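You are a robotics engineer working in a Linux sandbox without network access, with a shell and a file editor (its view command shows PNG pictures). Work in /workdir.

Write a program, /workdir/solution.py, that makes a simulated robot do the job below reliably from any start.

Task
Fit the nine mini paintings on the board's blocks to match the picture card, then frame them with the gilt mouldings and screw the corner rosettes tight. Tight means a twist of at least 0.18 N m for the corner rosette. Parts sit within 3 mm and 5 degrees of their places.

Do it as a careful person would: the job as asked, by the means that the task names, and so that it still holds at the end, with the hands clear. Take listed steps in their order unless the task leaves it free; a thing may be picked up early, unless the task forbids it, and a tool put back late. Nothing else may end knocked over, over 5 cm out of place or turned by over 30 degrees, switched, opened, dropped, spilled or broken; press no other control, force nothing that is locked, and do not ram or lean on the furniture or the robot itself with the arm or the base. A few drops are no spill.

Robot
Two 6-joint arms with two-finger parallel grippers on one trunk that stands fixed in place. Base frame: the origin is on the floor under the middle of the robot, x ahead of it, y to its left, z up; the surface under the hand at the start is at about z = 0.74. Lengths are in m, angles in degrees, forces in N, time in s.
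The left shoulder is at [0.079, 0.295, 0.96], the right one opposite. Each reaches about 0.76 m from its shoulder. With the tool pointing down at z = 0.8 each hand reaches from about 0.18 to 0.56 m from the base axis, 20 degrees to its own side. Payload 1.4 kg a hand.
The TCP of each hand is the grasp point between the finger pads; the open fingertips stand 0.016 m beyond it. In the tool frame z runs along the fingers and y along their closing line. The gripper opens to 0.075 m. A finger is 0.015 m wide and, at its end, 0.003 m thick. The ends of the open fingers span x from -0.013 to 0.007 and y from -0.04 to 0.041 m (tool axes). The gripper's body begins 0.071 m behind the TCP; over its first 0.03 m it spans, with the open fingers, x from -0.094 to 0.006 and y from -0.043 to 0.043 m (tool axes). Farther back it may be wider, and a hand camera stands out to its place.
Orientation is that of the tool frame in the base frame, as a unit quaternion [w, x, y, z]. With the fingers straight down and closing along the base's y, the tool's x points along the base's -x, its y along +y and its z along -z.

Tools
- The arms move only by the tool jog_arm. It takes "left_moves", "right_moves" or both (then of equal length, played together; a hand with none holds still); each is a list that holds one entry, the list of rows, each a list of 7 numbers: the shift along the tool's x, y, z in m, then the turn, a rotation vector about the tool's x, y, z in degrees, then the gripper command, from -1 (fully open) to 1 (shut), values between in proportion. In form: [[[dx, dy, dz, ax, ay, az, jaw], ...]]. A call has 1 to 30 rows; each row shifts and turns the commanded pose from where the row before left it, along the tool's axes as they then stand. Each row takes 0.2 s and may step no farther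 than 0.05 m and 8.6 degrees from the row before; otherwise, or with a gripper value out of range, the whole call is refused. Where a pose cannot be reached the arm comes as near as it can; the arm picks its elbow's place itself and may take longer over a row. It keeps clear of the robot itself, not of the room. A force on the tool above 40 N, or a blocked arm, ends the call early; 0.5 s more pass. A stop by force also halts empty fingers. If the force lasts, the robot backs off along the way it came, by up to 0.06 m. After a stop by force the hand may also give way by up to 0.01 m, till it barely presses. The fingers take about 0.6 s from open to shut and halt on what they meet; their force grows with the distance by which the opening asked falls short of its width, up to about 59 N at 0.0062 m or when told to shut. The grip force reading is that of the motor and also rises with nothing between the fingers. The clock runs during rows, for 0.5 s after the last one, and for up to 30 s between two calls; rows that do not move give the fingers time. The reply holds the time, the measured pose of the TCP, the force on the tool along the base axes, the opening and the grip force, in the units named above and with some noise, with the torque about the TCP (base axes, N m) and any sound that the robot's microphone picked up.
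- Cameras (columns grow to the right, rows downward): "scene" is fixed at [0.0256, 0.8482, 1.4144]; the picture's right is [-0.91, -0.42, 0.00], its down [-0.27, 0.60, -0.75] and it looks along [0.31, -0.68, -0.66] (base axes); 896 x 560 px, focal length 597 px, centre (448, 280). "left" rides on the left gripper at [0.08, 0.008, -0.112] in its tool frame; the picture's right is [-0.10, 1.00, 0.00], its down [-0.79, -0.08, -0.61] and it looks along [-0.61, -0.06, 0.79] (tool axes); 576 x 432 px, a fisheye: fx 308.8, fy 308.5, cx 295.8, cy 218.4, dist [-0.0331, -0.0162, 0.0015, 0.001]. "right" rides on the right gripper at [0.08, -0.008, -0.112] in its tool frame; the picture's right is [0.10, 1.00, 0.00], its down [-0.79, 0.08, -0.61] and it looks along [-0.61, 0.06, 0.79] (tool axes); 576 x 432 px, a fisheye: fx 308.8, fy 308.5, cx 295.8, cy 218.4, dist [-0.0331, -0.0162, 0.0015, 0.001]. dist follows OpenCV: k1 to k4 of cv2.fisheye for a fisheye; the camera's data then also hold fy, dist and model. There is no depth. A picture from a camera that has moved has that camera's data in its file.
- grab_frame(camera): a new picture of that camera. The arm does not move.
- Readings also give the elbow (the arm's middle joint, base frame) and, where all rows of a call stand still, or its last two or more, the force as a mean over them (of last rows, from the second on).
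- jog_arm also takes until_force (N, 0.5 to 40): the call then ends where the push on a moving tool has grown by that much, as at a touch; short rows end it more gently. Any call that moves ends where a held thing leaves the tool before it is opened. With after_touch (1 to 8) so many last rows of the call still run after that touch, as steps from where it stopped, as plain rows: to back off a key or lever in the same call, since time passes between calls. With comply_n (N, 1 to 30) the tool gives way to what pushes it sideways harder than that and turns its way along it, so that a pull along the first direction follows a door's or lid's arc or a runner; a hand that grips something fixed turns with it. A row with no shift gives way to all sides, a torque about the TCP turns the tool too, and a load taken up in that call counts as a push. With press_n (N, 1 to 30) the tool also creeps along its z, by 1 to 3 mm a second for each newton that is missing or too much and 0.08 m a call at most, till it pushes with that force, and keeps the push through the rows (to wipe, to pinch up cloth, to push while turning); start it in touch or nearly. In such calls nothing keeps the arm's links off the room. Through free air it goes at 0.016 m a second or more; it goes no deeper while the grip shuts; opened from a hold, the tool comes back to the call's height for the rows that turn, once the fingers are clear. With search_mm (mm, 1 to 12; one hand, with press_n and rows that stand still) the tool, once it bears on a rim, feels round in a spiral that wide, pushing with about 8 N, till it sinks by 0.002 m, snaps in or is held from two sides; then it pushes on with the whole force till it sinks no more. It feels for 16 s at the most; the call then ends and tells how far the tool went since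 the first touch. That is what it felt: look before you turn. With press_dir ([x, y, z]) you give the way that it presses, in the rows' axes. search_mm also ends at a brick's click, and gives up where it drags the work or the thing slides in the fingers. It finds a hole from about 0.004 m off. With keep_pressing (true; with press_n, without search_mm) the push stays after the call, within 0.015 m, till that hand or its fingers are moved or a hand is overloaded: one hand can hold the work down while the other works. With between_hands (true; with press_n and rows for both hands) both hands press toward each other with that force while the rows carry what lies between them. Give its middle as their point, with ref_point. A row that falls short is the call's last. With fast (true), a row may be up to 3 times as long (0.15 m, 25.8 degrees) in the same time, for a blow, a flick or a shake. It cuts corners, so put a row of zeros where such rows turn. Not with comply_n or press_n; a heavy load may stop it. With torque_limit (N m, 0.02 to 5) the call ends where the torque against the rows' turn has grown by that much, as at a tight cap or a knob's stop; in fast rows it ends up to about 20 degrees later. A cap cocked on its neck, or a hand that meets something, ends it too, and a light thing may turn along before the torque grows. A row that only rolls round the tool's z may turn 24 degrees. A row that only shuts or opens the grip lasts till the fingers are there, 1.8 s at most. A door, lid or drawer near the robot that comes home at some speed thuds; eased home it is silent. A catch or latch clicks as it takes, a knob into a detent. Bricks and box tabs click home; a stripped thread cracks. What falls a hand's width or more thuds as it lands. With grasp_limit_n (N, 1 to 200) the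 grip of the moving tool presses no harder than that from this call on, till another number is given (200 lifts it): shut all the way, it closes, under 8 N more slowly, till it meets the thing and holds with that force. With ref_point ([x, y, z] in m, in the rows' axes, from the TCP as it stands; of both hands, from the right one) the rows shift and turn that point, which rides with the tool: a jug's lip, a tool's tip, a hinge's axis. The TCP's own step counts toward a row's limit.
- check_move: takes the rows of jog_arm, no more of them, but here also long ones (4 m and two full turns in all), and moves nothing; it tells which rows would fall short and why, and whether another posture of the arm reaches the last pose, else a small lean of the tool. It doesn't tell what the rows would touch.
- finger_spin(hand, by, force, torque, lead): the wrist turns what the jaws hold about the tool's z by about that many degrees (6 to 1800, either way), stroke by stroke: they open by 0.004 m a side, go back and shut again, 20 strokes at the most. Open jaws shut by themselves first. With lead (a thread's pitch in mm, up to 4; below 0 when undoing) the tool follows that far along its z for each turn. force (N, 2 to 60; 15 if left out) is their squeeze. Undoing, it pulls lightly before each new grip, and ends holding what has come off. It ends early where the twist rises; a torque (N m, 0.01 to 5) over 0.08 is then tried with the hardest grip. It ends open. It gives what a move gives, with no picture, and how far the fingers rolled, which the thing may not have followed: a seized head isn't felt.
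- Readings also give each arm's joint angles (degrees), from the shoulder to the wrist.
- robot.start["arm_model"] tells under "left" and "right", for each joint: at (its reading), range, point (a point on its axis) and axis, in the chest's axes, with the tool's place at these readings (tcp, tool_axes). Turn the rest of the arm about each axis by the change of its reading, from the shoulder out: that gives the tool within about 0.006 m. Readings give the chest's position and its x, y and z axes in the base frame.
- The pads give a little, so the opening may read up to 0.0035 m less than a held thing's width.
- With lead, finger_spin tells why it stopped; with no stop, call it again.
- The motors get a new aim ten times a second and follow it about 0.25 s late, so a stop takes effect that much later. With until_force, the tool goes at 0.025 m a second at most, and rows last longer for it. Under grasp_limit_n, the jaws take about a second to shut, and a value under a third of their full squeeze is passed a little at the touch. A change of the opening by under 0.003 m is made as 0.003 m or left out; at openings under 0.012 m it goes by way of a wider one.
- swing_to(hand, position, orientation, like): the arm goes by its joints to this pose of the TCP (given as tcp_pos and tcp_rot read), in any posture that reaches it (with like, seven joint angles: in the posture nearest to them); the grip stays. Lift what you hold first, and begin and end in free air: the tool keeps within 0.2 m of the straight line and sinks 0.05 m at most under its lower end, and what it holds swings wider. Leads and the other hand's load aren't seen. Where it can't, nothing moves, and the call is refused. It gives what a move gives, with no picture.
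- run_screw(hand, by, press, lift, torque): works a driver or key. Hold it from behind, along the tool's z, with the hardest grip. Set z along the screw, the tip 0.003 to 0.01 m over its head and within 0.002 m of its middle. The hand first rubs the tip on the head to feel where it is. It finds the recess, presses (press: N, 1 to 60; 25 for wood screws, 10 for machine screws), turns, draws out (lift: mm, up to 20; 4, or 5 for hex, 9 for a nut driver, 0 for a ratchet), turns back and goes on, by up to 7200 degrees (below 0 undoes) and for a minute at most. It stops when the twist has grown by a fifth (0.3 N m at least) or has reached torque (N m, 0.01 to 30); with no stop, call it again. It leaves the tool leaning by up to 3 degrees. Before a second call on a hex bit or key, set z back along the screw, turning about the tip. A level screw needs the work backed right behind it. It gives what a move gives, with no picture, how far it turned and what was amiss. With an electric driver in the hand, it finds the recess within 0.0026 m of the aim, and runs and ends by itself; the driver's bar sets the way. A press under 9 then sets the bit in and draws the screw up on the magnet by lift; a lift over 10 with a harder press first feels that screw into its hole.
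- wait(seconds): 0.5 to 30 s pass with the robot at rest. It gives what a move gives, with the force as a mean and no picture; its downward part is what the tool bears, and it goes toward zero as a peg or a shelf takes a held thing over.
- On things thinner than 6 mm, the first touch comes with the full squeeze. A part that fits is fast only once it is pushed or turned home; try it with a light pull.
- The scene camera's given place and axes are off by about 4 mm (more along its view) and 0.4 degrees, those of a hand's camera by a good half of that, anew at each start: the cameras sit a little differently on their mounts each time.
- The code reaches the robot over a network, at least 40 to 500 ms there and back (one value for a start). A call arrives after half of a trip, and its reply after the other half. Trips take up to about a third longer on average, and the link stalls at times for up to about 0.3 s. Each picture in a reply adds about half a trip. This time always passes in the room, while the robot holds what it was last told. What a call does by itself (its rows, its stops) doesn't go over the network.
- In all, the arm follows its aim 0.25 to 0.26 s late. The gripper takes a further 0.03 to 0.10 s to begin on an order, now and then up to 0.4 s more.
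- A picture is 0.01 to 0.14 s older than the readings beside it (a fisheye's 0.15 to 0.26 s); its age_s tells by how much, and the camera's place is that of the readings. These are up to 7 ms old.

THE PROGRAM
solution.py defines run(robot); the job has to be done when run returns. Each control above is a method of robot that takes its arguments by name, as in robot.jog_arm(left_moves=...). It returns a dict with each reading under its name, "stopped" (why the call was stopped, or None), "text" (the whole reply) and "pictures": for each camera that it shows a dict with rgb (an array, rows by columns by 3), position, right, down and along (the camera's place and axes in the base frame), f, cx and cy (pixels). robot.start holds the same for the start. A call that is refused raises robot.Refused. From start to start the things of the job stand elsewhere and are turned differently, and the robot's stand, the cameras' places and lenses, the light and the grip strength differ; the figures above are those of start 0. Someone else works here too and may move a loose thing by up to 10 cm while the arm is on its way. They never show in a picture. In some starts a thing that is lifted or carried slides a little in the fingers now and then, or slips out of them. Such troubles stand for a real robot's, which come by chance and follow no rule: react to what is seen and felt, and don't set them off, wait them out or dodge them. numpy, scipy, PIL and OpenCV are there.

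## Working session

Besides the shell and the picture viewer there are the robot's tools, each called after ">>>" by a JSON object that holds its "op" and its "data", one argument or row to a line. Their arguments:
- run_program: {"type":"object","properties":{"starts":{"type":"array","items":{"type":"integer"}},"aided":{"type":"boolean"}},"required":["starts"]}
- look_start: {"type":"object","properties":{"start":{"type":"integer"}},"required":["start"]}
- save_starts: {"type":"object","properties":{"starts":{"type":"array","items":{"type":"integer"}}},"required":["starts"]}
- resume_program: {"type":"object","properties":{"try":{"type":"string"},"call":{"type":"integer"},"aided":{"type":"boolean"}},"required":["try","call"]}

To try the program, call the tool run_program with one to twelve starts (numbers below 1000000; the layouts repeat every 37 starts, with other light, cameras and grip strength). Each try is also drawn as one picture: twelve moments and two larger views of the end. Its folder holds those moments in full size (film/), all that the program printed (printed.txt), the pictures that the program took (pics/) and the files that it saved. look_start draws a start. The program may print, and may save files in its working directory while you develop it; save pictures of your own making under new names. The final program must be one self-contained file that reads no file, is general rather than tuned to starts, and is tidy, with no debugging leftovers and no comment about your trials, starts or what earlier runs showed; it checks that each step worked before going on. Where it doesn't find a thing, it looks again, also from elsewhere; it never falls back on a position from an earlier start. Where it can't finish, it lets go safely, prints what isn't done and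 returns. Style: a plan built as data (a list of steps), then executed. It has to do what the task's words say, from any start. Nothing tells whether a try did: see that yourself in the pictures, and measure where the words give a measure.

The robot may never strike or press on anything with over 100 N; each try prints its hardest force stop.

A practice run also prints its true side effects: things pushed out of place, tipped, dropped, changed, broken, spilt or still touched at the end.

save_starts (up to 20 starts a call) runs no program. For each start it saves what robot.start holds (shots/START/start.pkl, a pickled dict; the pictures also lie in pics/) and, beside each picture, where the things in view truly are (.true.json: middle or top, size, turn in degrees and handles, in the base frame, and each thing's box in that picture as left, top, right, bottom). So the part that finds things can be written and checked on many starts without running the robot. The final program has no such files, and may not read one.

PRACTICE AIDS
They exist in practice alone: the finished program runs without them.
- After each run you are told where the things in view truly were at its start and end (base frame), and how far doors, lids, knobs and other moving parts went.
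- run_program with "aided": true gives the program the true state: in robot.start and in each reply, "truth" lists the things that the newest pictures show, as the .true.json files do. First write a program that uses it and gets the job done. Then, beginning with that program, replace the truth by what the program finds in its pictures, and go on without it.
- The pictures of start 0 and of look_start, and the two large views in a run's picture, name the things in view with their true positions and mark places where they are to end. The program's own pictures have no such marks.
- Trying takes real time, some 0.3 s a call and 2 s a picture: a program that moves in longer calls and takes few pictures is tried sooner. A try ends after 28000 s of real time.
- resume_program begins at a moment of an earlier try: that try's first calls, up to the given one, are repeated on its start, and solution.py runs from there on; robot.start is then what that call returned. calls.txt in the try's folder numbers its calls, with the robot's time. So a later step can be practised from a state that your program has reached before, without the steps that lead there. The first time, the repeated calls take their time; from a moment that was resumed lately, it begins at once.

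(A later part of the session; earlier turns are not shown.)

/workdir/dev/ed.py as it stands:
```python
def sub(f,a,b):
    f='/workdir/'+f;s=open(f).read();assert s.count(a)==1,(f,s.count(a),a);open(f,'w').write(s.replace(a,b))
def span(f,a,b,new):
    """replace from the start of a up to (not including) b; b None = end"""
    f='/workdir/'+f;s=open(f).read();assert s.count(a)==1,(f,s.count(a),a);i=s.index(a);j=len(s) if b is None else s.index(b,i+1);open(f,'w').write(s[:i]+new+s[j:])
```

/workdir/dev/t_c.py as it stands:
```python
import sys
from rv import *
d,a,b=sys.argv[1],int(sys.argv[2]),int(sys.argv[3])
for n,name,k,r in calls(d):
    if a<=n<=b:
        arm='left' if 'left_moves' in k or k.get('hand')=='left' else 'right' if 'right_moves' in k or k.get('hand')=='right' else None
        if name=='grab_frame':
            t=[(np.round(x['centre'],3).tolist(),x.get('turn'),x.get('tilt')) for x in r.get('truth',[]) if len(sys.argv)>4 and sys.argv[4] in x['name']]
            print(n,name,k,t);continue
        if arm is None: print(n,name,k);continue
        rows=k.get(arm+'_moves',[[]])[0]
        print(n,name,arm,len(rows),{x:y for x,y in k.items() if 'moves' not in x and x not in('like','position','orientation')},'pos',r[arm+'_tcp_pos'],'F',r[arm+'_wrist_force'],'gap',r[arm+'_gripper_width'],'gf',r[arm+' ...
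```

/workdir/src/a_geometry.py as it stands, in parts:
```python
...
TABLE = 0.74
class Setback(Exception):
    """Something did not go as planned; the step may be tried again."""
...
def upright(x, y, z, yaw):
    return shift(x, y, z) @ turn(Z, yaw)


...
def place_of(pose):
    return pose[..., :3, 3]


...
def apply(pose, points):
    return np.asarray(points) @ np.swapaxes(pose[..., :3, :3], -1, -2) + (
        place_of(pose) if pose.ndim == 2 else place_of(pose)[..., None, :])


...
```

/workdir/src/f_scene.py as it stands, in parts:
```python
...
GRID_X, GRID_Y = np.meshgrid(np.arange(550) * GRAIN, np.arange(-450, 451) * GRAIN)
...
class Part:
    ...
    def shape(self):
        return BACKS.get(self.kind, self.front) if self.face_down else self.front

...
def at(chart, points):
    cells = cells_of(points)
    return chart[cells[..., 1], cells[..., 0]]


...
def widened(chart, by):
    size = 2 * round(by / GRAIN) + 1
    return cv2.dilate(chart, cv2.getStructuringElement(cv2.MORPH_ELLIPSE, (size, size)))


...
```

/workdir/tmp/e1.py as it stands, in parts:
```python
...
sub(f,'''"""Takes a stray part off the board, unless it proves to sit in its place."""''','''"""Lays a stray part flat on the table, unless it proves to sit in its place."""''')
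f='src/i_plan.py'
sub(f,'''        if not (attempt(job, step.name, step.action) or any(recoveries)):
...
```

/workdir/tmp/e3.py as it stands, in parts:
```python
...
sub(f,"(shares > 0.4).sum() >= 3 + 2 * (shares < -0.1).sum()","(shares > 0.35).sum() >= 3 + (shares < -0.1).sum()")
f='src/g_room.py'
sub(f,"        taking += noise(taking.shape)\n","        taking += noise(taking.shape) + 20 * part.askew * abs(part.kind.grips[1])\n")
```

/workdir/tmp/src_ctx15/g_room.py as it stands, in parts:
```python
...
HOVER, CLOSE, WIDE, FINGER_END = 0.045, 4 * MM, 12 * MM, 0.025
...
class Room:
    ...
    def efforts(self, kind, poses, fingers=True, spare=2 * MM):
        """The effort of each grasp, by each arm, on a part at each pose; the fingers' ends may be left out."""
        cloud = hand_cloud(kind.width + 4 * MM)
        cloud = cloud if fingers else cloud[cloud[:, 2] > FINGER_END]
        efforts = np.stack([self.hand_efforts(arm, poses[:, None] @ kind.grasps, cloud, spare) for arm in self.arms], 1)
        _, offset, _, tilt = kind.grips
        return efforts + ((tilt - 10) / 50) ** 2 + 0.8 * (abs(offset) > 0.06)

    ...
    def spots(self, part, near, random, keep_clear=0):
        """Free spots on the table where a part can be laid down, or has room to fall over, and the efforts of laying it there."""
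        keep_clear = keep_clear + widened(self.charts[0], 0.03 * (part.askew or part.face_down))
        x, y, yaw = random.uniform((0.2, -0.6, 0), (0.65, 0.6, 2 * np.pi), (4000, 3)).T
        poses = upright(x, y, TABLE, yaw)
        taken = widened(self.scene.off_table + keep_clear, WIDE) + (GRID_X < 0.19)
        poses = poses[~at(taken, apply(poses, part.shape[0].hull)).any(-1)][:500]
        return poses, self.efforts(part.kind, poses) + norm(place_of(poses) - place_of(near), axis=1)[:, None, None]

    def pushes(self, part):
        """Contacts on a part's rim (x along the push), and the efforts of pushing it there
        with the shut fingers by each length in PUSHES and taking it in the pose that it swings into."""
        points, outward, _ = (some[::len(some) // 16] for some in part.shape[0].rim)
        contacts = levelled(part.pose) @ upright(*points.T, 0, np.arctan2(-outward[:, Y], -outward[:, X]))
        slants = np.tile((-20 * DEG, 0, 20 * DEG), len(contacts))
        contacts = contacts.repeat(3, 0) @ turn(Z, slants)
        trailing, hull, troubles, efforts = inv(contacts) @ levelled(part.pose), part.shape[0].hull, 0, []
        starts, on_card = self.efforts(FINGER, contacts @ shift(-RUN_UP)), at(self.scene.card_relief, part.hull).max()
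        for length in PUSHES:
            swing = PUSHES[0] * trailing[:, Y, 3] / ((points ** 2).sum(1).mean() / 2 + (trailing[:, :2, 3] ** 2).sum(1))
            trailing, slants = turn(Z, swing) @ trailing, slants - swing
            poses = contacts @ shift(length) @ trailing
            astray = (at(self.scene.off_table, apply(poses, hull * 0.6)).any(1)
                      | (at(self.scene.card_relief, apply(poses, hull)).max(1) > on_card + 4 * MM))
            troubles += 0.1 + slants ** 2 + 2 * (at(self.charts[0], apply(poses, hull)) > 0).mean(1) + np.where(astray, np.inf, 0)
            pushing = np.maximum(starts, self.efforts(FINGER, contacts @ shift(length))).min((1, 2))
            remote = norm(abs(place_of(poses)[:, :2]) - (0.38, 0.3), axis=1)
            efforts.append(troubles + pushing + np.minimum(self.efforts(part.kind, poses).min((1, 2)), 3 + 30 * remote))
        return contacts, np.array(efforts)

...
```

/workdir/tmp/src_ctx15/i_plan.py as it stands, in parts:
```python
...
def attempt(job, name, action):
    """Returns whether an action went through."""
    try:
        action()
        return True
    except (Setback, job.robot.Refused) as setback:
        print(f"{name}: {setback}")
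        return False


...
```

View /workdir/runs/054_start3711/film.png

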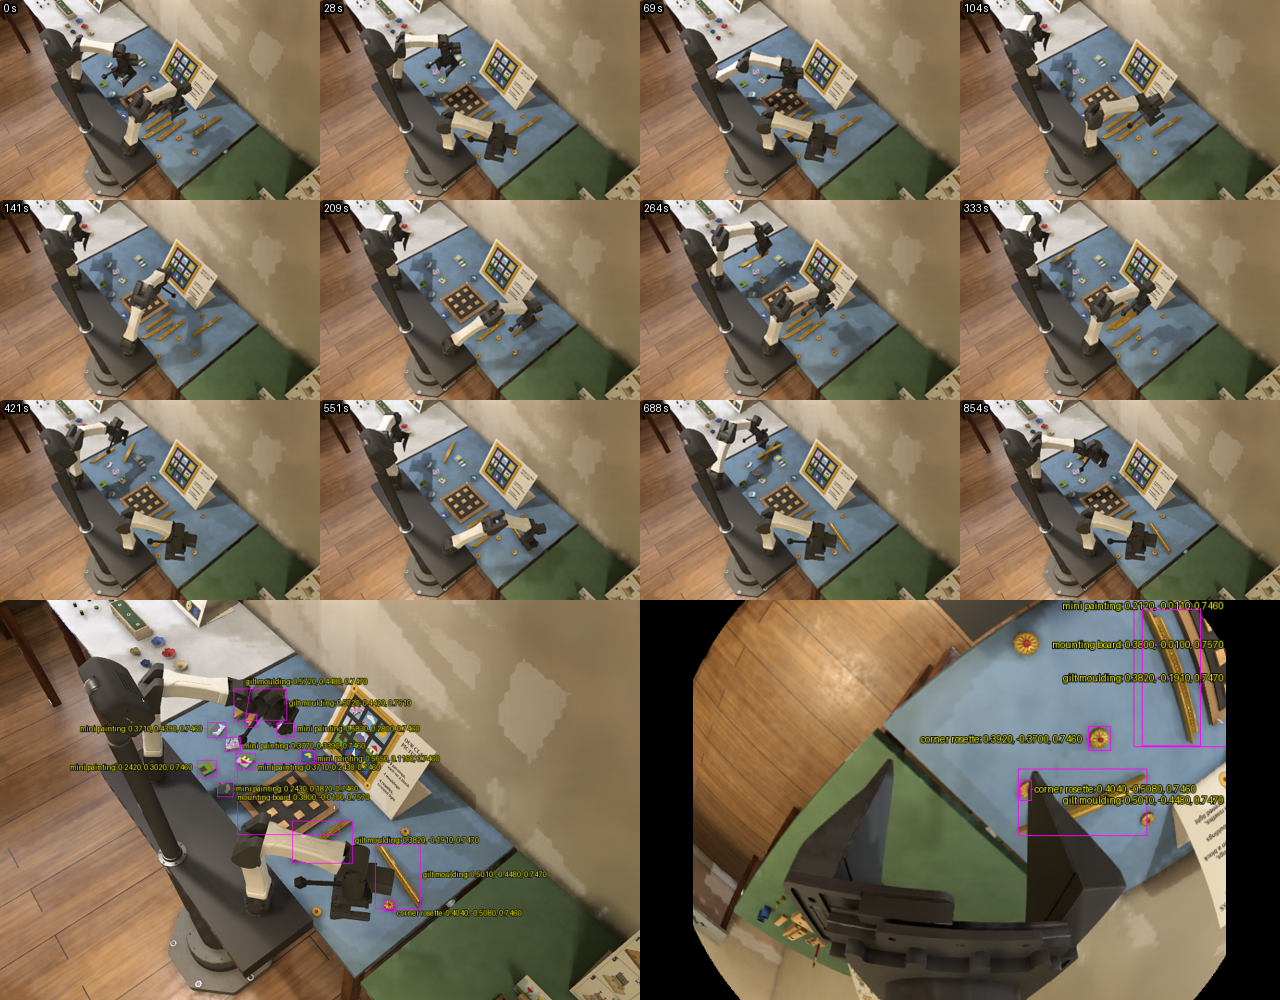

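```bash
cd /workdir; sed -n 48,101p runs/054_start3711/trace.txt | cut -c1-220; sed -n 150,158p runs/054_start3706/trace.txt | cut -c1-220; cd dev; python t_c.py 054_start3706 256 270 mould | cut -c1-330
```

```text
 152  389.3  turn_over None False
 152  389.3  find moulding 13
 155  395.1    sight painting OK [-0.5  1.5  1.9 -0.3 -0.1  0.2] n125 s1.00
 155  395.1    sight moulding OK [ 0.   6.3 -0.  -0.1  0.   0.7] n151 s0.77
 158  406.2    sight painting OK [-0.4 -2.   2.  -0.1 -0.1 -0.1] n131 s0.87
 158  406.2    sight painting OK [-0.2 -1.   1.1  0.1  0.5 -0.6] n146 s0.97
 158  406.2    sight painting OK [-0.4  1.5  0.4 -0.4  0.1 -0.1] n144 s0.96
 158  406.2    sight moulding OK [-4.   5.8 -2.3  0.   0.2 -0.3] n159 s0.86
 160  412.9    sight painting OK [-0.4 -1.   2.2 -0.3 -0.   0.2] n119 s0.79
 160  412.9    sight painting OK [-0.1 -0.5  1.9 -0.2  0.4  0.2] n145 s0.97
 162  420.9    sight painting OK [ 0.9 -0.2  2.  -0.1  0.1 -0.2] n119 s0.95
 162  420.9    sight painting OK [ 1.7 -0.8  1.2 -0.1  0.1 -0. ] n131 s0.87
 165  432.9    sight painting OK [ 2.3  0.3  0.1  0.1  0.1 -0.3] n122 s0.81
 165  432.9    sight painting OK [ 3.3 -1.5  0.1 -0.5 -0.1  0.1] n132 s0.88
 165  432.9    sight painting OK [ 0.5  1.9 -0.7  0.1 -0.   0.4] n118 s0.79
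 171  462.6    sight painting OK [ 0.4 -2.7  1.  -0.1  0.   0.2] n118 s0.94
 171  462.6    sight painting OK [ 5.4 -3.5  1.  -0.3  0.1 -0.2] n130 s0.87
 174  472.2    sight rosette OK [-1.1  0.4 -0.1 -0.  -0.  -0. ] n62 s0.97
 176  476.9    sight rosette OK [-0.8  2.6 -0.6  0.  -0.  -0. ] n64 s1.00
 176  476.9    sight rosette OK [-2.2  2.2 -0.5 -0.  -0.  -0. ] n64 s1.00
 176  476.9    sight rosette OK [ 1.1  1.6 -0.6  0.   0.  -0. ] n64 s1.00
 176  476.9    sight rosette OK [ 1.4  1.2 -0.8  0.  -0.  -0. ] n64 s1.00
 176  476.9  find (0.340 -0.316 0.740 h2 t-0) lean0  
 176  476.9  FOUND face_down False
 176  476.9  ===== roll real 413 cpu 122
 176  476.9  turn_over moulding (0.396 0.548 0.740 h6 t-0)
 176  476.9   take left moulding 9 from (0.342 0.542 0.747 h6 t10) to (0.416 0.000 0.987 h0 t10) final e0.0
 179  485.4     sight moulding OK [-1.7 -4.2  4.9 -0.1  0.5 -0.5] n168 s0.91
 181  487.7     sight moulding OK [-1.   0.6 -0.2 -0.1  0.3  0. ] n160 s0.91
 184  493.0    lower [-0.3  0.3  0.2  0.1  0.1  0. ] True
 185  494.5    grasp gap 0.0227 True
 187  496.6    see_load [ 54.3 -16.3] p9.7 s0.88
 197  538.5   PUT DOWN right gap 0.023
 198  538.5   see_load -
 198  538.5   lay_down (0.503 -0.448 0.740 h80 t0)
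 201  545.8    see_load [-51.2  11.2] p10.4 s0.86
 208  556.2   AFTER [([0.382, -0.191, 0.747], 0), ([0.572, 0.448, 0.747], 180), ([0.339, -0.317, 0.747], 0), ([0.501, -0.448, 0.747], 0)]
 208  556.2  turn_over None False
 208  556.2  find moulding 9
 210  560.7    sight rosette OK [ 2.4 -3.7 -0.9  0.  -0.  -0. ] n63 s0.98
 210  560.7    sight rosette OK [ 3.4 -2.9 -0.5 -0.  -0.   0. ] n62 s0.97
 212  566.1    sight rosette OK [-1.4 -0.7 -0.9  0.  -0.  -0. ] n64 s1.00
 212  566.1    sight rosette OK [-0.7 -0.7 -0.9  0.   0.1  0. ] n64 s1.00
 214  571.7    sight rosette OK [-1.7 -1.2  0.2  0.   0.1 -0. ] n63 s0.98
 214  571.7  find (0.501 -0.451 0.741 h80 t-0) lean0  
 214  571.7  FOUND face_down False
 214  571.7  ===== roll real 481 cpu 128
 214  571.7  turn_over moulding (0.582 0.449 0.738 h-146 t-0)
 214  571.7   take left moulding 11 from (0.537 0.418 0.745 h34 t10) to (0.524 -0.000 0.987 h180 t10) final e0.0
 217  581.8     sight moulding FAIL [ 7.  -4.2  5.8 -0.   0.7  0.1] n109 s0.59
 217  581.8     sight painting OK [-0.1  2.3  2.7  0.   0.2  0.1] n145 s0.97
 217  581.8     sight painting OK [-0.5  1.9  1.6 -0.   0.3  0.1] n149 s0.99
 217  581.8  SETBACK Setback('the moulding is not where it was')
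 217  581.8  ===== recover real 489 cpu 130
 251  892.2   take left moulding 11 from (0.446 0.627 0.746 h149 t10) to (0.526 0.000 0.987 h0 t10) final e0.0
 254  899.2     sight moulding OK [ 0.8  4.   6.9 -0.2  0.1  0.1] n102 s0.96
 258  903.0     sight moulding OK [-1.8  0.2  2.1 -0.   1.  -0.2] n104 s0.98
 262  908.3    lower [ 0.2  0.9  2.8 -0.   0.1 -0.2] True
 266  912.6    grasp gap 0.0227 True
 267  913.5      ! jog_arm [('stopped', 'stopped in row 3 (left hand): the held thing left the tool; the commanded pose is now the measured one')]
 268  914.6  SETBACK Setback('stopped in row 3 (left hand): the held thing left the tool; the commanded pose is now the measured one')
 268  914.6  ===== recover real 942 cpu 428
 274  920.9  ===== roll real 945 cpu 428
256 jog_arm left 2 {} pos [0.4412, 0.632, 0.7874] F [1.1, 0.7, -0.1] gap 0.038 gf 0.0  []
257 jog_arm left 2 {} pos [0.442, 0.6329, 0.7902] F [0.2, -0.6, -0.1] gap 0.038 gf 0.0  []
258 grab_frame {'camera': 'left'} []
259 jog_arm left 2 {} pos [0.4431, 0.6326, 0.79] F [-0.4, -1.0, 0.0] gap 0.038 gf 0.0  []
260 jog_arm left 2 {} pos [0.444, 0.6323, 0.7925] F [0.1, -0.8, 0.3] gap 0.038 gf 0.1  []
261 jog_arm left 2 {} pos [0.4439, 0.6319, 0.7921] F [0.4, 0.7, 0.2] gap 0.038 gf 0.1  []
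262 jog_arm left 7 {} pos [0.4429, 0.6303, 0.7735] F [0.3, 0.8, -0.2] gap 0.038 gf 0.0  []
263 jog_arm left 2 {} pos [0.4422, 0.6328, 0.7728] F [-2.3, -1.4, -0.3] gap 0.038 gf 0.0  []
264 jog_arm left 2 {} pos [0.4423, 0.6335, 0.7729] F [-0.6, 0.1, 0.0] gap 0.038 gf 0.1  []
265 jog_arm left 2 {} pos [0.4432, 0.6344, 0.7731] F [0.0, -0.3, 0.1] gap 0.038 gf 0.1  []
266 jog_arm left 2 {} pos [0.4428, 0.6343, 0.773] F [-0.6, -0.2, 1.0] gap 0.0227 gf 51.1  []
267 jog_arm left 6 {} pos [0.4427, 0.6327, 0.7958] F [-0.1, -1.4, 0.0] gap 0.0 gf 39.6 stopped in row 3 (left hand): the held t []
268 wait {'seconds': 0.5}
269 wait {'seconds': 0.5}
270 jog_arm left 4 {} pos [0.4438, 0.6322, 0.8248] F [-0.2, 0.2, -0.8] gap 0.0 gf 39.6  []
```

```bash
cd /workdir/dev; python rv.py 054_start3711 217,179,152,155 2 1.1
```

```text
(no output)
```

View /workdir/tmp/a.png

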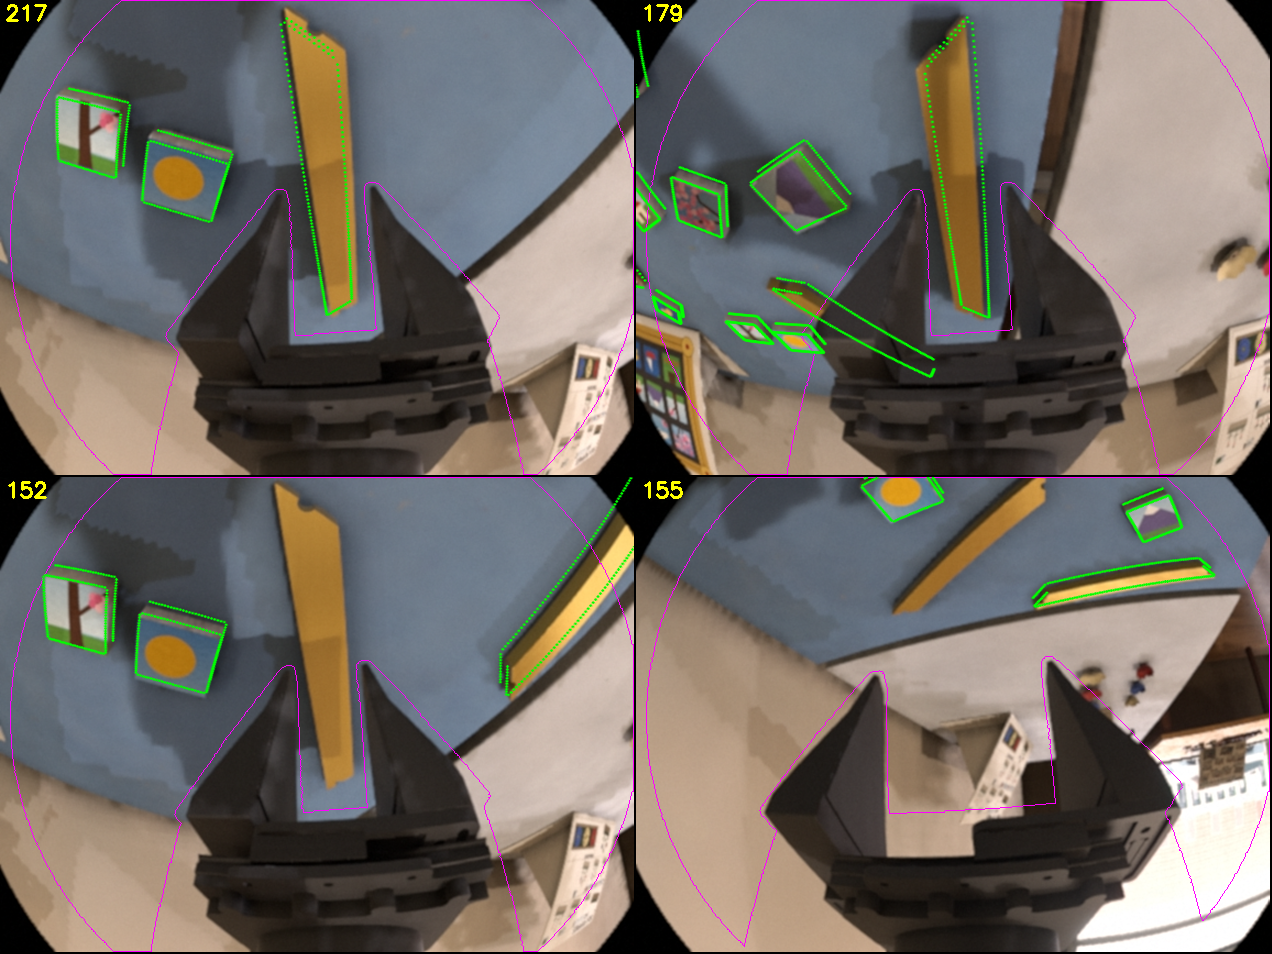

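```bash
cd /workdir; python - <<'E'
import sys;sys.path.insert(0,'dev')
from ed import *
span('src/g_room.py','''        """Free spots on the table where''','''    def pushes(self''','''        """Free spots on the table where a part can be laid down, and the efforts of laying it there.
        One that is not face up gets room to fall over, if there is any."""
        x, y, yaw = random.uniform((0.2, -0.6, 0), (0.65, 0.6, 2 * np.pi), (4000, 3)).T
        poses = upright(x, y, TABLE, yaw)
        for margin in (WIDE + 0.03 * (part.askew or part.face_down), WIDE, CLOSE):
            taken = widened(self.scene.off_table + keep_clear, min(margin, WIDE)) + widened(self.charts[0], margin) + (GRID_X < 0.19)
            free = poses[~at(taken, apply(poses, part.shape[0].hull)).any(-1)][:500]
            if len(free) >= 12:
                return free, self.efforts(part.kind, free) + norm(place_of(free) - place_of(near), axis=1)[:, None, None]
        raise Setback("there is no free spot on the table")

''')
sub('src/i_plan.py','''    """Returns whether an action went through."""
    try:
        action()
        return True
    except (Setback, job.robot.Refused) as setback:''','''    """Returns whether an action went through. A ValueError is a fit or a search that had nothing to go by."""
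    try:
        action()
        return True
    except (Setback, job.robot.Refused, ValueError) as setback:''')
E
cat src/d_vision.py src/e_calibration.py; awk 'length>140{print FILENAME": "FNR": "length}' src/*.py; grep -n "attempt" dev/runner.py
```

```text
# --------------------------------------------------------------------------------------- vision

OPPONENT = np.array([(0.2, 0.2, 0.2), (0.7, 0, -0.7), (-0.6, 1.2, -0.6)], np.float32).T


@dataclass
class Fit:
    """A pose found in a picture, its covariance, and the number and share of edges that bear it out."""
    pose: np.ndarray
    covariance: np.ndarray
    count: int
    support: float


class View:
    """One picture of a hand camera, with the arm's state at that moment."""

    def __init__(self, arm, picture):
        self.arm, self.joints, self.lens = arm, arm.joints.copy(), picture
        self.rgb = cv2.GaussianBlur(picture["rgb"].astype(np.float32), (0, 0), 0.6)
        rows, columns = np.indices(self.rgb.shape[:2])
        self.clear = (np.hypot((columns - picture["cx"]) / picture["f"], (rows - picture["cy"]) / picture["fy"]) < 0.93
                      ).astype(np.uint8)
        for points in (finger_points(arm.gap, 1), finger_points(arm.gap, -1), palm_points(arm.gap)):
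            self.clear = self.without([apply(self.hand, points)])

    @property
    def hand(self):
        return self.arm.hand_at(self.joints)

    @property
    def camera(self):
        return self.hand @ self.arm.mount()

    def pixels(self, points):
        x, y, z = np.moveaxis(apply(inv(self.camera), points), -1, 0)
        off_axis = np.hypot(x, y) + 1e-12
        angle = np.minimum(np.arctan2(off_axis, z), 1.4)
        scale = angle * np.polyval([*self.lens["dist"][::-1], 1], angle ** 2) / off_axis
        return np.stack([self.lens["f"] * x * scale + self.lens["cx"], self.lens["fy"] * y * scale + self.lens["cy"]], -1)

    def without(self, bodies):
        """The mask of usable pixels, less those that the hulls of these sets of points cover."""
        clear = self.clear.copy()
        for points in bodies:
            corners = points[cv2.convexHull(self.pixels(points).astype(np.float32), returnPoints=False)[:, 0]]
            border = np.linspace(corners, np.roll(corners, -1, 0), 8, axis=1).reshape(-1, 3)
            border = np.round(self.pixels(border)).astype(np.int32)
            cv2.polylines(cv2.fillPoly(clear, [border], 0), [border], True, 0, 5)
        return clear

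    def shows(self, points, hands=None):
        """Whether these points are in plain sight, or would be with the hand in other poses."""
        pixels = self.pixels(points if hands is None else apply(self.hand @ inv(hands), points))
        return sample(self.clear, pixels.reshape(-1, len(points), 2)).reshape(pixels.shape[:-1]) > 0

    def steepness(self, pose):
        """The sine of the angle at which the camera looks down on a place."""
        return unit(place_of(self.camera) - place_of(pose))[2]

    def flatten(self, plane, half, grain, clear=None):
        """The picture as it falls on a plane (columns along its x, rows along its y), and where it is usable."""
        steps = [np.arange(-round(h / grain), round(h / grain) + 1) * grain for h in np.broadcast_to(half, 2)]
        x, y = np.meshgrid(*steps)
        pixels = self.pixels(apply(plane, np.stack([x, y, 0 * x], -1)))
        return sample(self.rgb, pixels), sample(self.clear if clear is None else clear, pixels).astype(np.float32)


def sample(image, pixels):
    return cv2.remap(image, pixels.astype(np.float32), None, cv2.INTER_LINEAR)


def contrasts(rgb, usable, width):
    """Local colour contrast: it hardly depends on exposure, colour cast or shade."""
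    def mean(sigma):
        return cv2.GaussianBlur(logs, (0, 0), sigma) / (cv2.GaussianBlur(usable, (0, 0), sigma)[..., None] + 1e-4)
    logs = np.log(rgb + 8) @ OPPONENT * usable[..., None]
    contrast = 5 * (mean(0.6) - mean(width))
    return contrast / np.sqrt(1 + (contrast ** 2).sum(-1, keepdims=True)) * usable[..., None]


class Pattern:
    """What a thing looks like from above, for finding it roughly anywhere on a plane."""

    def __init__(self, shape, grain, width, ground=None):
        self.outline, self.grain, self.width = shape[0].outline, grain, width
        self.reach = int(norm(shape[0].outline, axis=1).max() / grain + 2 * width)
        size = 8 * self.reach + 1
        rgb, self.footprint = np.full((size, size, 3), ground or shape[0].ground, np.float32), np.zeros((size, size), np.float32)
        for prism in shape:
            corners = np.round(prism.outline / grain * 4).astype(np.int32) + 4 * self.reach
            cv2.fillPoly(self.footprint, [corners], 1)
            if prism.ground:
                cv2.fillPoly(rgb, [corners], prism.colour)
            else:
                warp = cv2.getAffineTransform(np.float32(box(0.5, None, 0.5, 0.5)[:3] * (len(prism.colour) - 1)), np.float32(corners[:3]))
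                cv2.warpAffine(prism.colour, warp, (size, size), rgb, borderMode=cv2.BORDER_TRANSPARENT)
        rgb = cv2.GaussianBlur(rgb, (0, 0), 1.5)[::4, ::4]
        self.footprint = cv2.dilate(self.footprint[::4, ::4], np.ones((2 * int(width) + 1,) * 2))
        self.contrasts = contrasts(rgb, np.ones_like(self.footprint), width) * self.footprint[..., None]

    def turned(self, yaw):
        warp = cv2.getRotationMatrix2D((self.reach, self.reach), -yaw / DEG, 1)
        return [cv2.warpAffine(layer, warp, self.footprint.shape) for layer in (self.contrasts, self.footprint)]


def search(view, patterns, plane, half, yaws, most=1, clear=None):
    """The best matches of each pattern on a plane: (score up to 1, pattern's index, pose on the plane)."""
    grain, reach = patterns[0].grain, patterns[0].reach
    seen = contrasts(*view.flatten(plane, np.add(half, reach * grain), grain, clear), patterns[0].width)
    scores = np.zeros((len(patterns), len(yaws), seen.shape[0] - 2 * reach, seen.shape[1] - 2 * reach), np.float32)
    for k, yaw in enumerate(yaws):
        turned = [pattern.turned(yaw) for pattern in patterns]
        energy = cv2.matchTemplate((seen ** 2).sum(-1), turned[0][1], cv2.TM_CCORR)
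        for index, (wanted, _) in enumerate(turned):
            scores[index, k] = 2 * cv2.matchTemplate(seen, wanted, cv2.TM_CCORR) / (energy + (wanted ** 2).sum())
    matches = []
    for index, score in enumerate(scores):
        best = score.max(0)
        for _ in range(most):
            row, column = np.unravel_index(best.argmax(), best.shape)
            x, y = (np.array([column, row]) - np.array(best.shape[::-1]) // 2) * grain
            pose = upright(x, y, 0, yaws[score[:, row, column].argmax()])
            matches.append((float(best[row, column]), index, plane @ pose))
            taken = 1.8 * patterns[index].outline @ pose[:2, :2].T / grain + (column, row)
            cv2.fillPoly(best, [np.round(taken).astype(np.int32)], -1)
    return sorted(matches, key=lambda match: -match[0])


def visible_edges(shape, eye):
    """Edge points that an eye sees, their outward directions and the colour steps across them (0: any)."""
    edges = []
    for index, prism in enumerate(shape):
        points, outward, sides = prism.rim
        bottoms, tops, dark = (np.broadcast_to(value, len(prism.outline))[sides] for value in (prism.bottom, prism.top, prism.dark_sides))
        facing = ((eye[:2] - points) * outward[:, :2]).sum(1) > 0
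        steps, shown = 0 * outward, sides >= 0
        if prism.ground:
            change = np.log(np.broadcast_to(np.add(prism.ground, 8), (len(prism.outline), 3))[sides] / np.add(prism.colour, 8))
            steps, shown = change - 0.7 * change.mean(1, keepdims=True), change.any(1)
            steps /= (steps * change).sum(1, keepdims=True) + 1e-9
        for heights, chosen in ((np.where(facing, bottoms, tops), shown), (tops, shown & facing & dark)):
            edges.append(np.c_[points, heights, outward, steps, [index] * len(points)][chosen])
    edges = np.vstack(edges)
    for index, prism in enumerate(shape):
        below = np.flatnonzero((edges[:, 2] < np.min(prism.top) - 0.5 * MM) & (edges[:, 9] != index) & np.less(prism.bottom, prism.top).all())
        points = edges[below, :3]
        through = points + (eye - points) * ((np.min(prism.top) - points[:, 2:]) / (eye[2] - points[:, 2:]))
        edges = np.delete(edges, below[prism.covers(np.linspace(points, through, 4)[1:, :, :2], 1.5 * MM).any(0)], 0)
    return np.split(edges[:, :9], 3, axis=1)


class Probes:
    """The picture along short lines across the edges of a shape at a supposed pose."""

    def __init__(self, view, shape, pose, clear, length):
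        points, outward, steps = visible_edges(shape, apply(inv(pose), place_of(view.camera)))
        pixels = view.pixels(apply(pose, points))
        along, out = (view.pixels(apply(pose, points + 1e-4 * way)) - pixels for way in (np.cross((0, 0, 1), outward), outward))
        across = unit(along[:, ::-1] * (1, -1))
        across *= np.sign((across * out).sum(1))[:, None]
        self.tolerance = np.hypot(1, 0.5 * MM * (across * out).sum(1) / 1e-4)
        self.offsets = np.arange(-length, length + 0.25, 0.5)
        lines = pixels[:, None] + across[:, None] * np.arange(-length - 2, length + 2.25, 0.5)[:, None]
        colours, usable = sample(view.rgb, lines) + 8, sample(clear, lines)
        usable = usable[:, 2:-6] * usable[:, 6:-2]
        self.slopes = np.stack([((view.pixels(apply(pose @ motion(1e-6 * way), points)) - pixels) * across).sum(1) / 1e-6
                                for way in np.eye(6)], 1)
        change = np.log(colours[:, 8:] / colours[:, :-8])
        signed = steps.any(1)[:, None]
        strength = np.where(signed, 2 * (change * steps[:, None]).sum(-1), 5 * norm(change @ OPPONENT, axis=-1) - 0.2)
        self.strength = np.tanh(np.maximum(strength, 0)) * usable
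        self.rise = colours[:, 6:-2] - colours[:, 2:-6]
        self.weights = np.where(signed[..., None], steps[:, None], change @ OPPONENT @ OPPONENT.T) / (colours[:, 8:] + colours[:, :-8])
        self.usable = usable[:, len(self.offsets) // 2] > 0

    def score(self, steps):
        """How well the edges would agree with the picture after each of these small motions."""
        index = np.clip(np.round(2 * (steps @ self.slopes.T - self.offsets[0])), 0, len(self.offsets) - 1).astype(int)
        return self.strength[np.arange(len(self.slopes)), index].sum(1)

    def nearest(self, window):
        """The offset of the edge nearest to each line's middle, in pixels, and its strength."""
        lines = np.arange(len(self.slopes))
        peak = (self.strength * np.exp(-(self.offsets / window) ** 2 / 2)).argmax(1)
        rise = np.maximum((self.rise * self.weights[lines, peak][:, None]).sum(-1), 0) ** 2
        offset = self.offsets[peak]
        for _ in range(4):
            near = rise * np.exp(-((self.offsets - offset[:, None]) / 1.5) ** 2 / 2) + 1e-12
            offset = near @ self.offsets / near.sum(1)
        return offset, self.strength[lines, peak] * self.usable


def fit(view, shape, guess, spread, clear=None):
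    """Fits the edges of a lying shape to a picture. Spread says how far off the guess may be:
    sideways, in height (which moves a thing along the line of sight), in lean and in yaw."""
    basis = np.diag(np.array(spread)[[0, 0, 1, 2, 2, 3]])
    sight = unit(apply(inv(guess), place_of(view.camera)))
    basis[:3, 2] = sight / max(sight[2], 0.5) * spread[1]
    return fit_within(view, shape, guess, basis, view.clear if clear is None else clear)


def fit_held(view, shape, load, slide, sink, swing):
    """Fits a shape that the fingers hold: it may have slid and sunk between them, and swung about their closing line."""
    pitch = np.arctan2(load[0, 2], load[2, 2])
    heading = np.round(yaw_of(turn(Y, -pitch) @ load) / QUARTER) * QUARTER
    load = shift(load[0, 3], 0, load[2, 3]) @ turn(Y, pitch) @ turn(Z, heading)
    pinch = inv(load) @ shift(z=PINCH)
    axes = pinch[:3, :3]
    basis = np.block([[axes, np.cross(place_of(pinch), axes.T).T], [0 * axes, axes]])
    return fit_within(view, shape, view.hand @ load, basis * (slide, 0.4 * MM, sink, 0.4 * DEG, swing, 0.4 * DEG), view.clear)


def track_held(view, kind, shape, load):
    """Follows a held part from its last pose. It takes clear edges to show that it has moved far, or that a painting
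    has risen in the fingers: any line behind a painting may pass for its far edge."""
    def worth(found):
        return found.support - 0.05 * (kind is PAINTING) * max(0, (inv(load) - inv(found.pose) @ view.hand)[2, 3] / MM)
    swing = (1 if kind is MOULDING else 3) * DEG
    found = fit_held(view, shape, load, 1.5 * MM, 1 * MM, swing)
    if found.support < 0.95 and kind is PAINTING:
        found = max(found, fit_held(view, shape, load, 1.5 * MM, 1e-5, swing), key=worth)
    if found.support < 0.85:
        moved = fit_held(view, shape, load, 6 * MM, 3.5 * MM, 12 * DEG)
        moved = fit_held(view, shape, inv(view.hand) @ moved.pose, 1.5 * MM, 1 * MM, 3 * DEG)
        found = moved if worth(moved) > max(0.85, found.support + 0.1) else found
    return found


def fit_within(view, shape, guess, basis, clear):
    """Fits a shape's edges to a picture; the basis holds the likely errors of the guess as its columns."""
    prior = inv(basis @ basis.T)
    probes, step = Probes(view, shape, guess, clear, 20), np.zeros(6)
    if probes.usable.sum() < 8:
        return Fit(guess, inv(prior), 0, 0.0)
    draws = np.vstack([np.random.default_rng(0).normal(size=(400, 6)), np.kron(np.linspace(-2, 2, 16)[:, None], np.eye(6))])
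    for scale in (1, 1, 0.6, 0.4, 0.25, 0.15):
        steps = np.vstack([step, step + scale * draws @ basis.T])
        step = steps[(probes.score(steps) - 0.01 * probes.usable.sum() * ((steps @ prior) * steps).sum(1)).argmax()]
        draws = np.roll(draws, 1, axis=1)
    pose = guess @ motion(step)
    for window in (4, 3, 2, 1.5, 1.5, 1.5):
        probes = Probes(view, shape, pose, clear, 8)
        offset, strength = probes.nearest(window)
        drift, step = step_of(inv(guess) @ pose), np.zeros(6)
        for _ in range(3):
            weights = strength ** 2 / (1 + ((offset - probes.slopes @ step) / (0.4 * window)) ** 2) ** 2
            covariance = inv(probes.slopes.T * weights @ probes.slopes + prior)
            step = covariance @ (probes.slopes.T * weights @ offset - prior @ drift)
        pose = pose @ motion(step)
    count = int(((abs(offset - probes.slopes @ step) < probes.tolerance) & (strength > 0.4)).sum())
    return Fit(pose, covariance, count, count / max(probes.usable.sum(), 1))


def likeness(view, pose, arts):
    """How like each artwork (rows) a painting's face is, turned by each number of quarters (columns)."""
    def features(rgb):
        logs = cv2.GaussianBlur(np.log(rgb[3:-3, 3:-3] + 8) @ OPPONENT, (0, 0), 1.2)[seen]
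        return unit((logs - logs.mean(0)).ravel())
    face, usable = view.flatten(pose @ shift(z=0.012), 0.025, 0.05 / (len(arts[0]) - 1))
    seen = usable[3:-3, 3:-3] > 0
    if seen.mean() < 0.6:
        return np.zeros((len(arts), 4))
    return np.array([[features(np.rot90(art, -quarters)) for quarters in range(4)] for art in arts]) @ features(face)
# ---------------------------------------------------------------------------------- calibration

def find_fingertips(views):
    """Where the open hand lies in its camera's frame, from the brightest pixels of several pictures."""
    view = View(views[0].arm, dict(views[0].lens, rgb=np.max([view.lens["rgb"] for view in views], 0)))
    found = fit(view, FINGERTIPS, view.hand @ FINGERTIP_PLANE, (2.5 * MM, 1.2 * MM, 0.1 * DEG, 0.1 * DEG), 1 + 0 * view.clear)
    return place_of(inv(view.camera) @ found.pose @ inv(FINGERTIP_PLANE)) if found.support > 0.55 else None


def sight_bare_board(view, guess):
    """The fit of the empty board near a guess, or None."""
    found = fit(view, BOARD, guess, (5 * MM, 12 * MM, 3 * DEG, 3 * DEG))
    found = fit(view, BOARD, found.pose, (2 * MM, 8 * MM, 3 * DEG, 2 * DEG))
    return found if found.count > 150 and found.support > 0.7 else None


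def search_bare_board(views):
    """The board's rough place on which most views agree, and those views with their fits.
    A match may be off by a row of blocks, so its neighbours are tried too."""
    pattern, sightings = Pattern(BOARD, 3 * MM, 4), []
    for view in views:
        *_, match = search(view, [pattern], shift(0.45, 0, TABLE + MAT_TOP), (0.27, 0.3), np.arange(-45, 45, 5) * DEG)[0]
        fits = [sight_bare_board(view, match @ shift(i * BLOCK_PITCH, j * BLOCK_PITCH, -MAT_TOP)) for i, j in CELLS]
        if any(fits):
            sightings.append((view, max(filter(None, fits), key=lambda found: found.count)))
    if not sightings:
        raise Setback("the board is not in sight")
    places = np.array([place_of(found.pose) for _, found in sightings])
    agree = norm(places[:, None] - places, axis=2) < 0.05
    best = (agree @ [found.count for _, found in sightings] + 1e-3 * np.array([found.count for _, found in sightings])).argmax()
    board = upright(*places[best, :2], TABLE, wrap(yaw_of(sightings[best][1].pose), QUARTER))
    for _, found in sightings:
        found.pose = found.pose @ turn(Z, QUARTER * np.round((yaw_of(board) - yaw_of(found.pose)) / QUARTER))
    return board, [sighting for sighting, agrees in zip(sightings, agree[best]) if agrees]


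def calibrate(arm, sightings, board, leeway=0.1):
    """Fits an arm's calibration to sightings of the board, which may lie elsewhere by some leeway.
    Returns the board's pose and how many of the sightings it bears out."""
    joints = np.array([view.joints for view, _ in sightings])
    seen = np.array([inv(view.camera) @ found.pose for view, found in sightings])
    scatter = np.diag([0.7 * MM] * 3 + [0.15 * DEG] * 3) ** 2
    weights = inv(np.linalg.cholesky([found.covariance + scatter for _, found in sightings]))

    def pose_of(values):
        return board @ upright(values[0], values[1], 0, values[2])

    def misses(values):
        arm.calibration = values[3:] * CALIBRATION_SPREAD
        return step_of(inv(arm.hand_at(joints) @ arm.mount() @ seen) @ pose_of(values))

    def errors(values):
        return np.concatenate([(weights @ misses(values)[..., None]).ravel(), values[:3] / leeway, values[3:],
                               place_of(arm.hand_at(USUAL_POSTURE) - arm.tcp_at(USUAL_POSTURE) @ TCP_TO_HAND) / (4 * MM),
                               [] if arm.fingertips is None else apply(arm.mount(), arm.fingertips) / (0.1 * MM)])

    start = np.r_[0, 0, 0, arm.calibration / CALIBRATION_SPREAD]
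    values = least_squares(errors, start, loss="soft_l1", f_scale=2, x_scale="jac", ftol=1e-4, max_nfev=40).x
    return pose_of(values), int((norm(misses(values)[:, :3], axis=1) < 5 * MM).sum())


def recalibrate(arm, views, board, leeway=0.1):
    """Sights the board in all views where the present calibration expects it, and calibrates anew."""
    sightings = [(view, sight_bare_board(view, board)) for view in views]
    sightings = [(view, found) for view, found in sightings if found]
    return calibrate(arm, sightings, board, leeway) if sightings else (board, 0)
src/c_shapes.py: 129: 153
src/d_vision.py: 146: 142
src/f_scene.py: 298: 146
src/f_scene.py: 359: 146
src/f_scene.py: 387: 147
src/f_scene.py: 395: 144
src/f_scene.py: 398: 142
src/f_scene.py: 401: 152
src/h_job.py: 197: 141
90:        oatt=G['attempt'];bad=[];LIMIT=G.setdefault('LIMIT',[22])
91:        def attempt(j,name,action):
99:        G['attempt']=attempt;G['Job']=lambda r:job;G['JobClass']=Job
```

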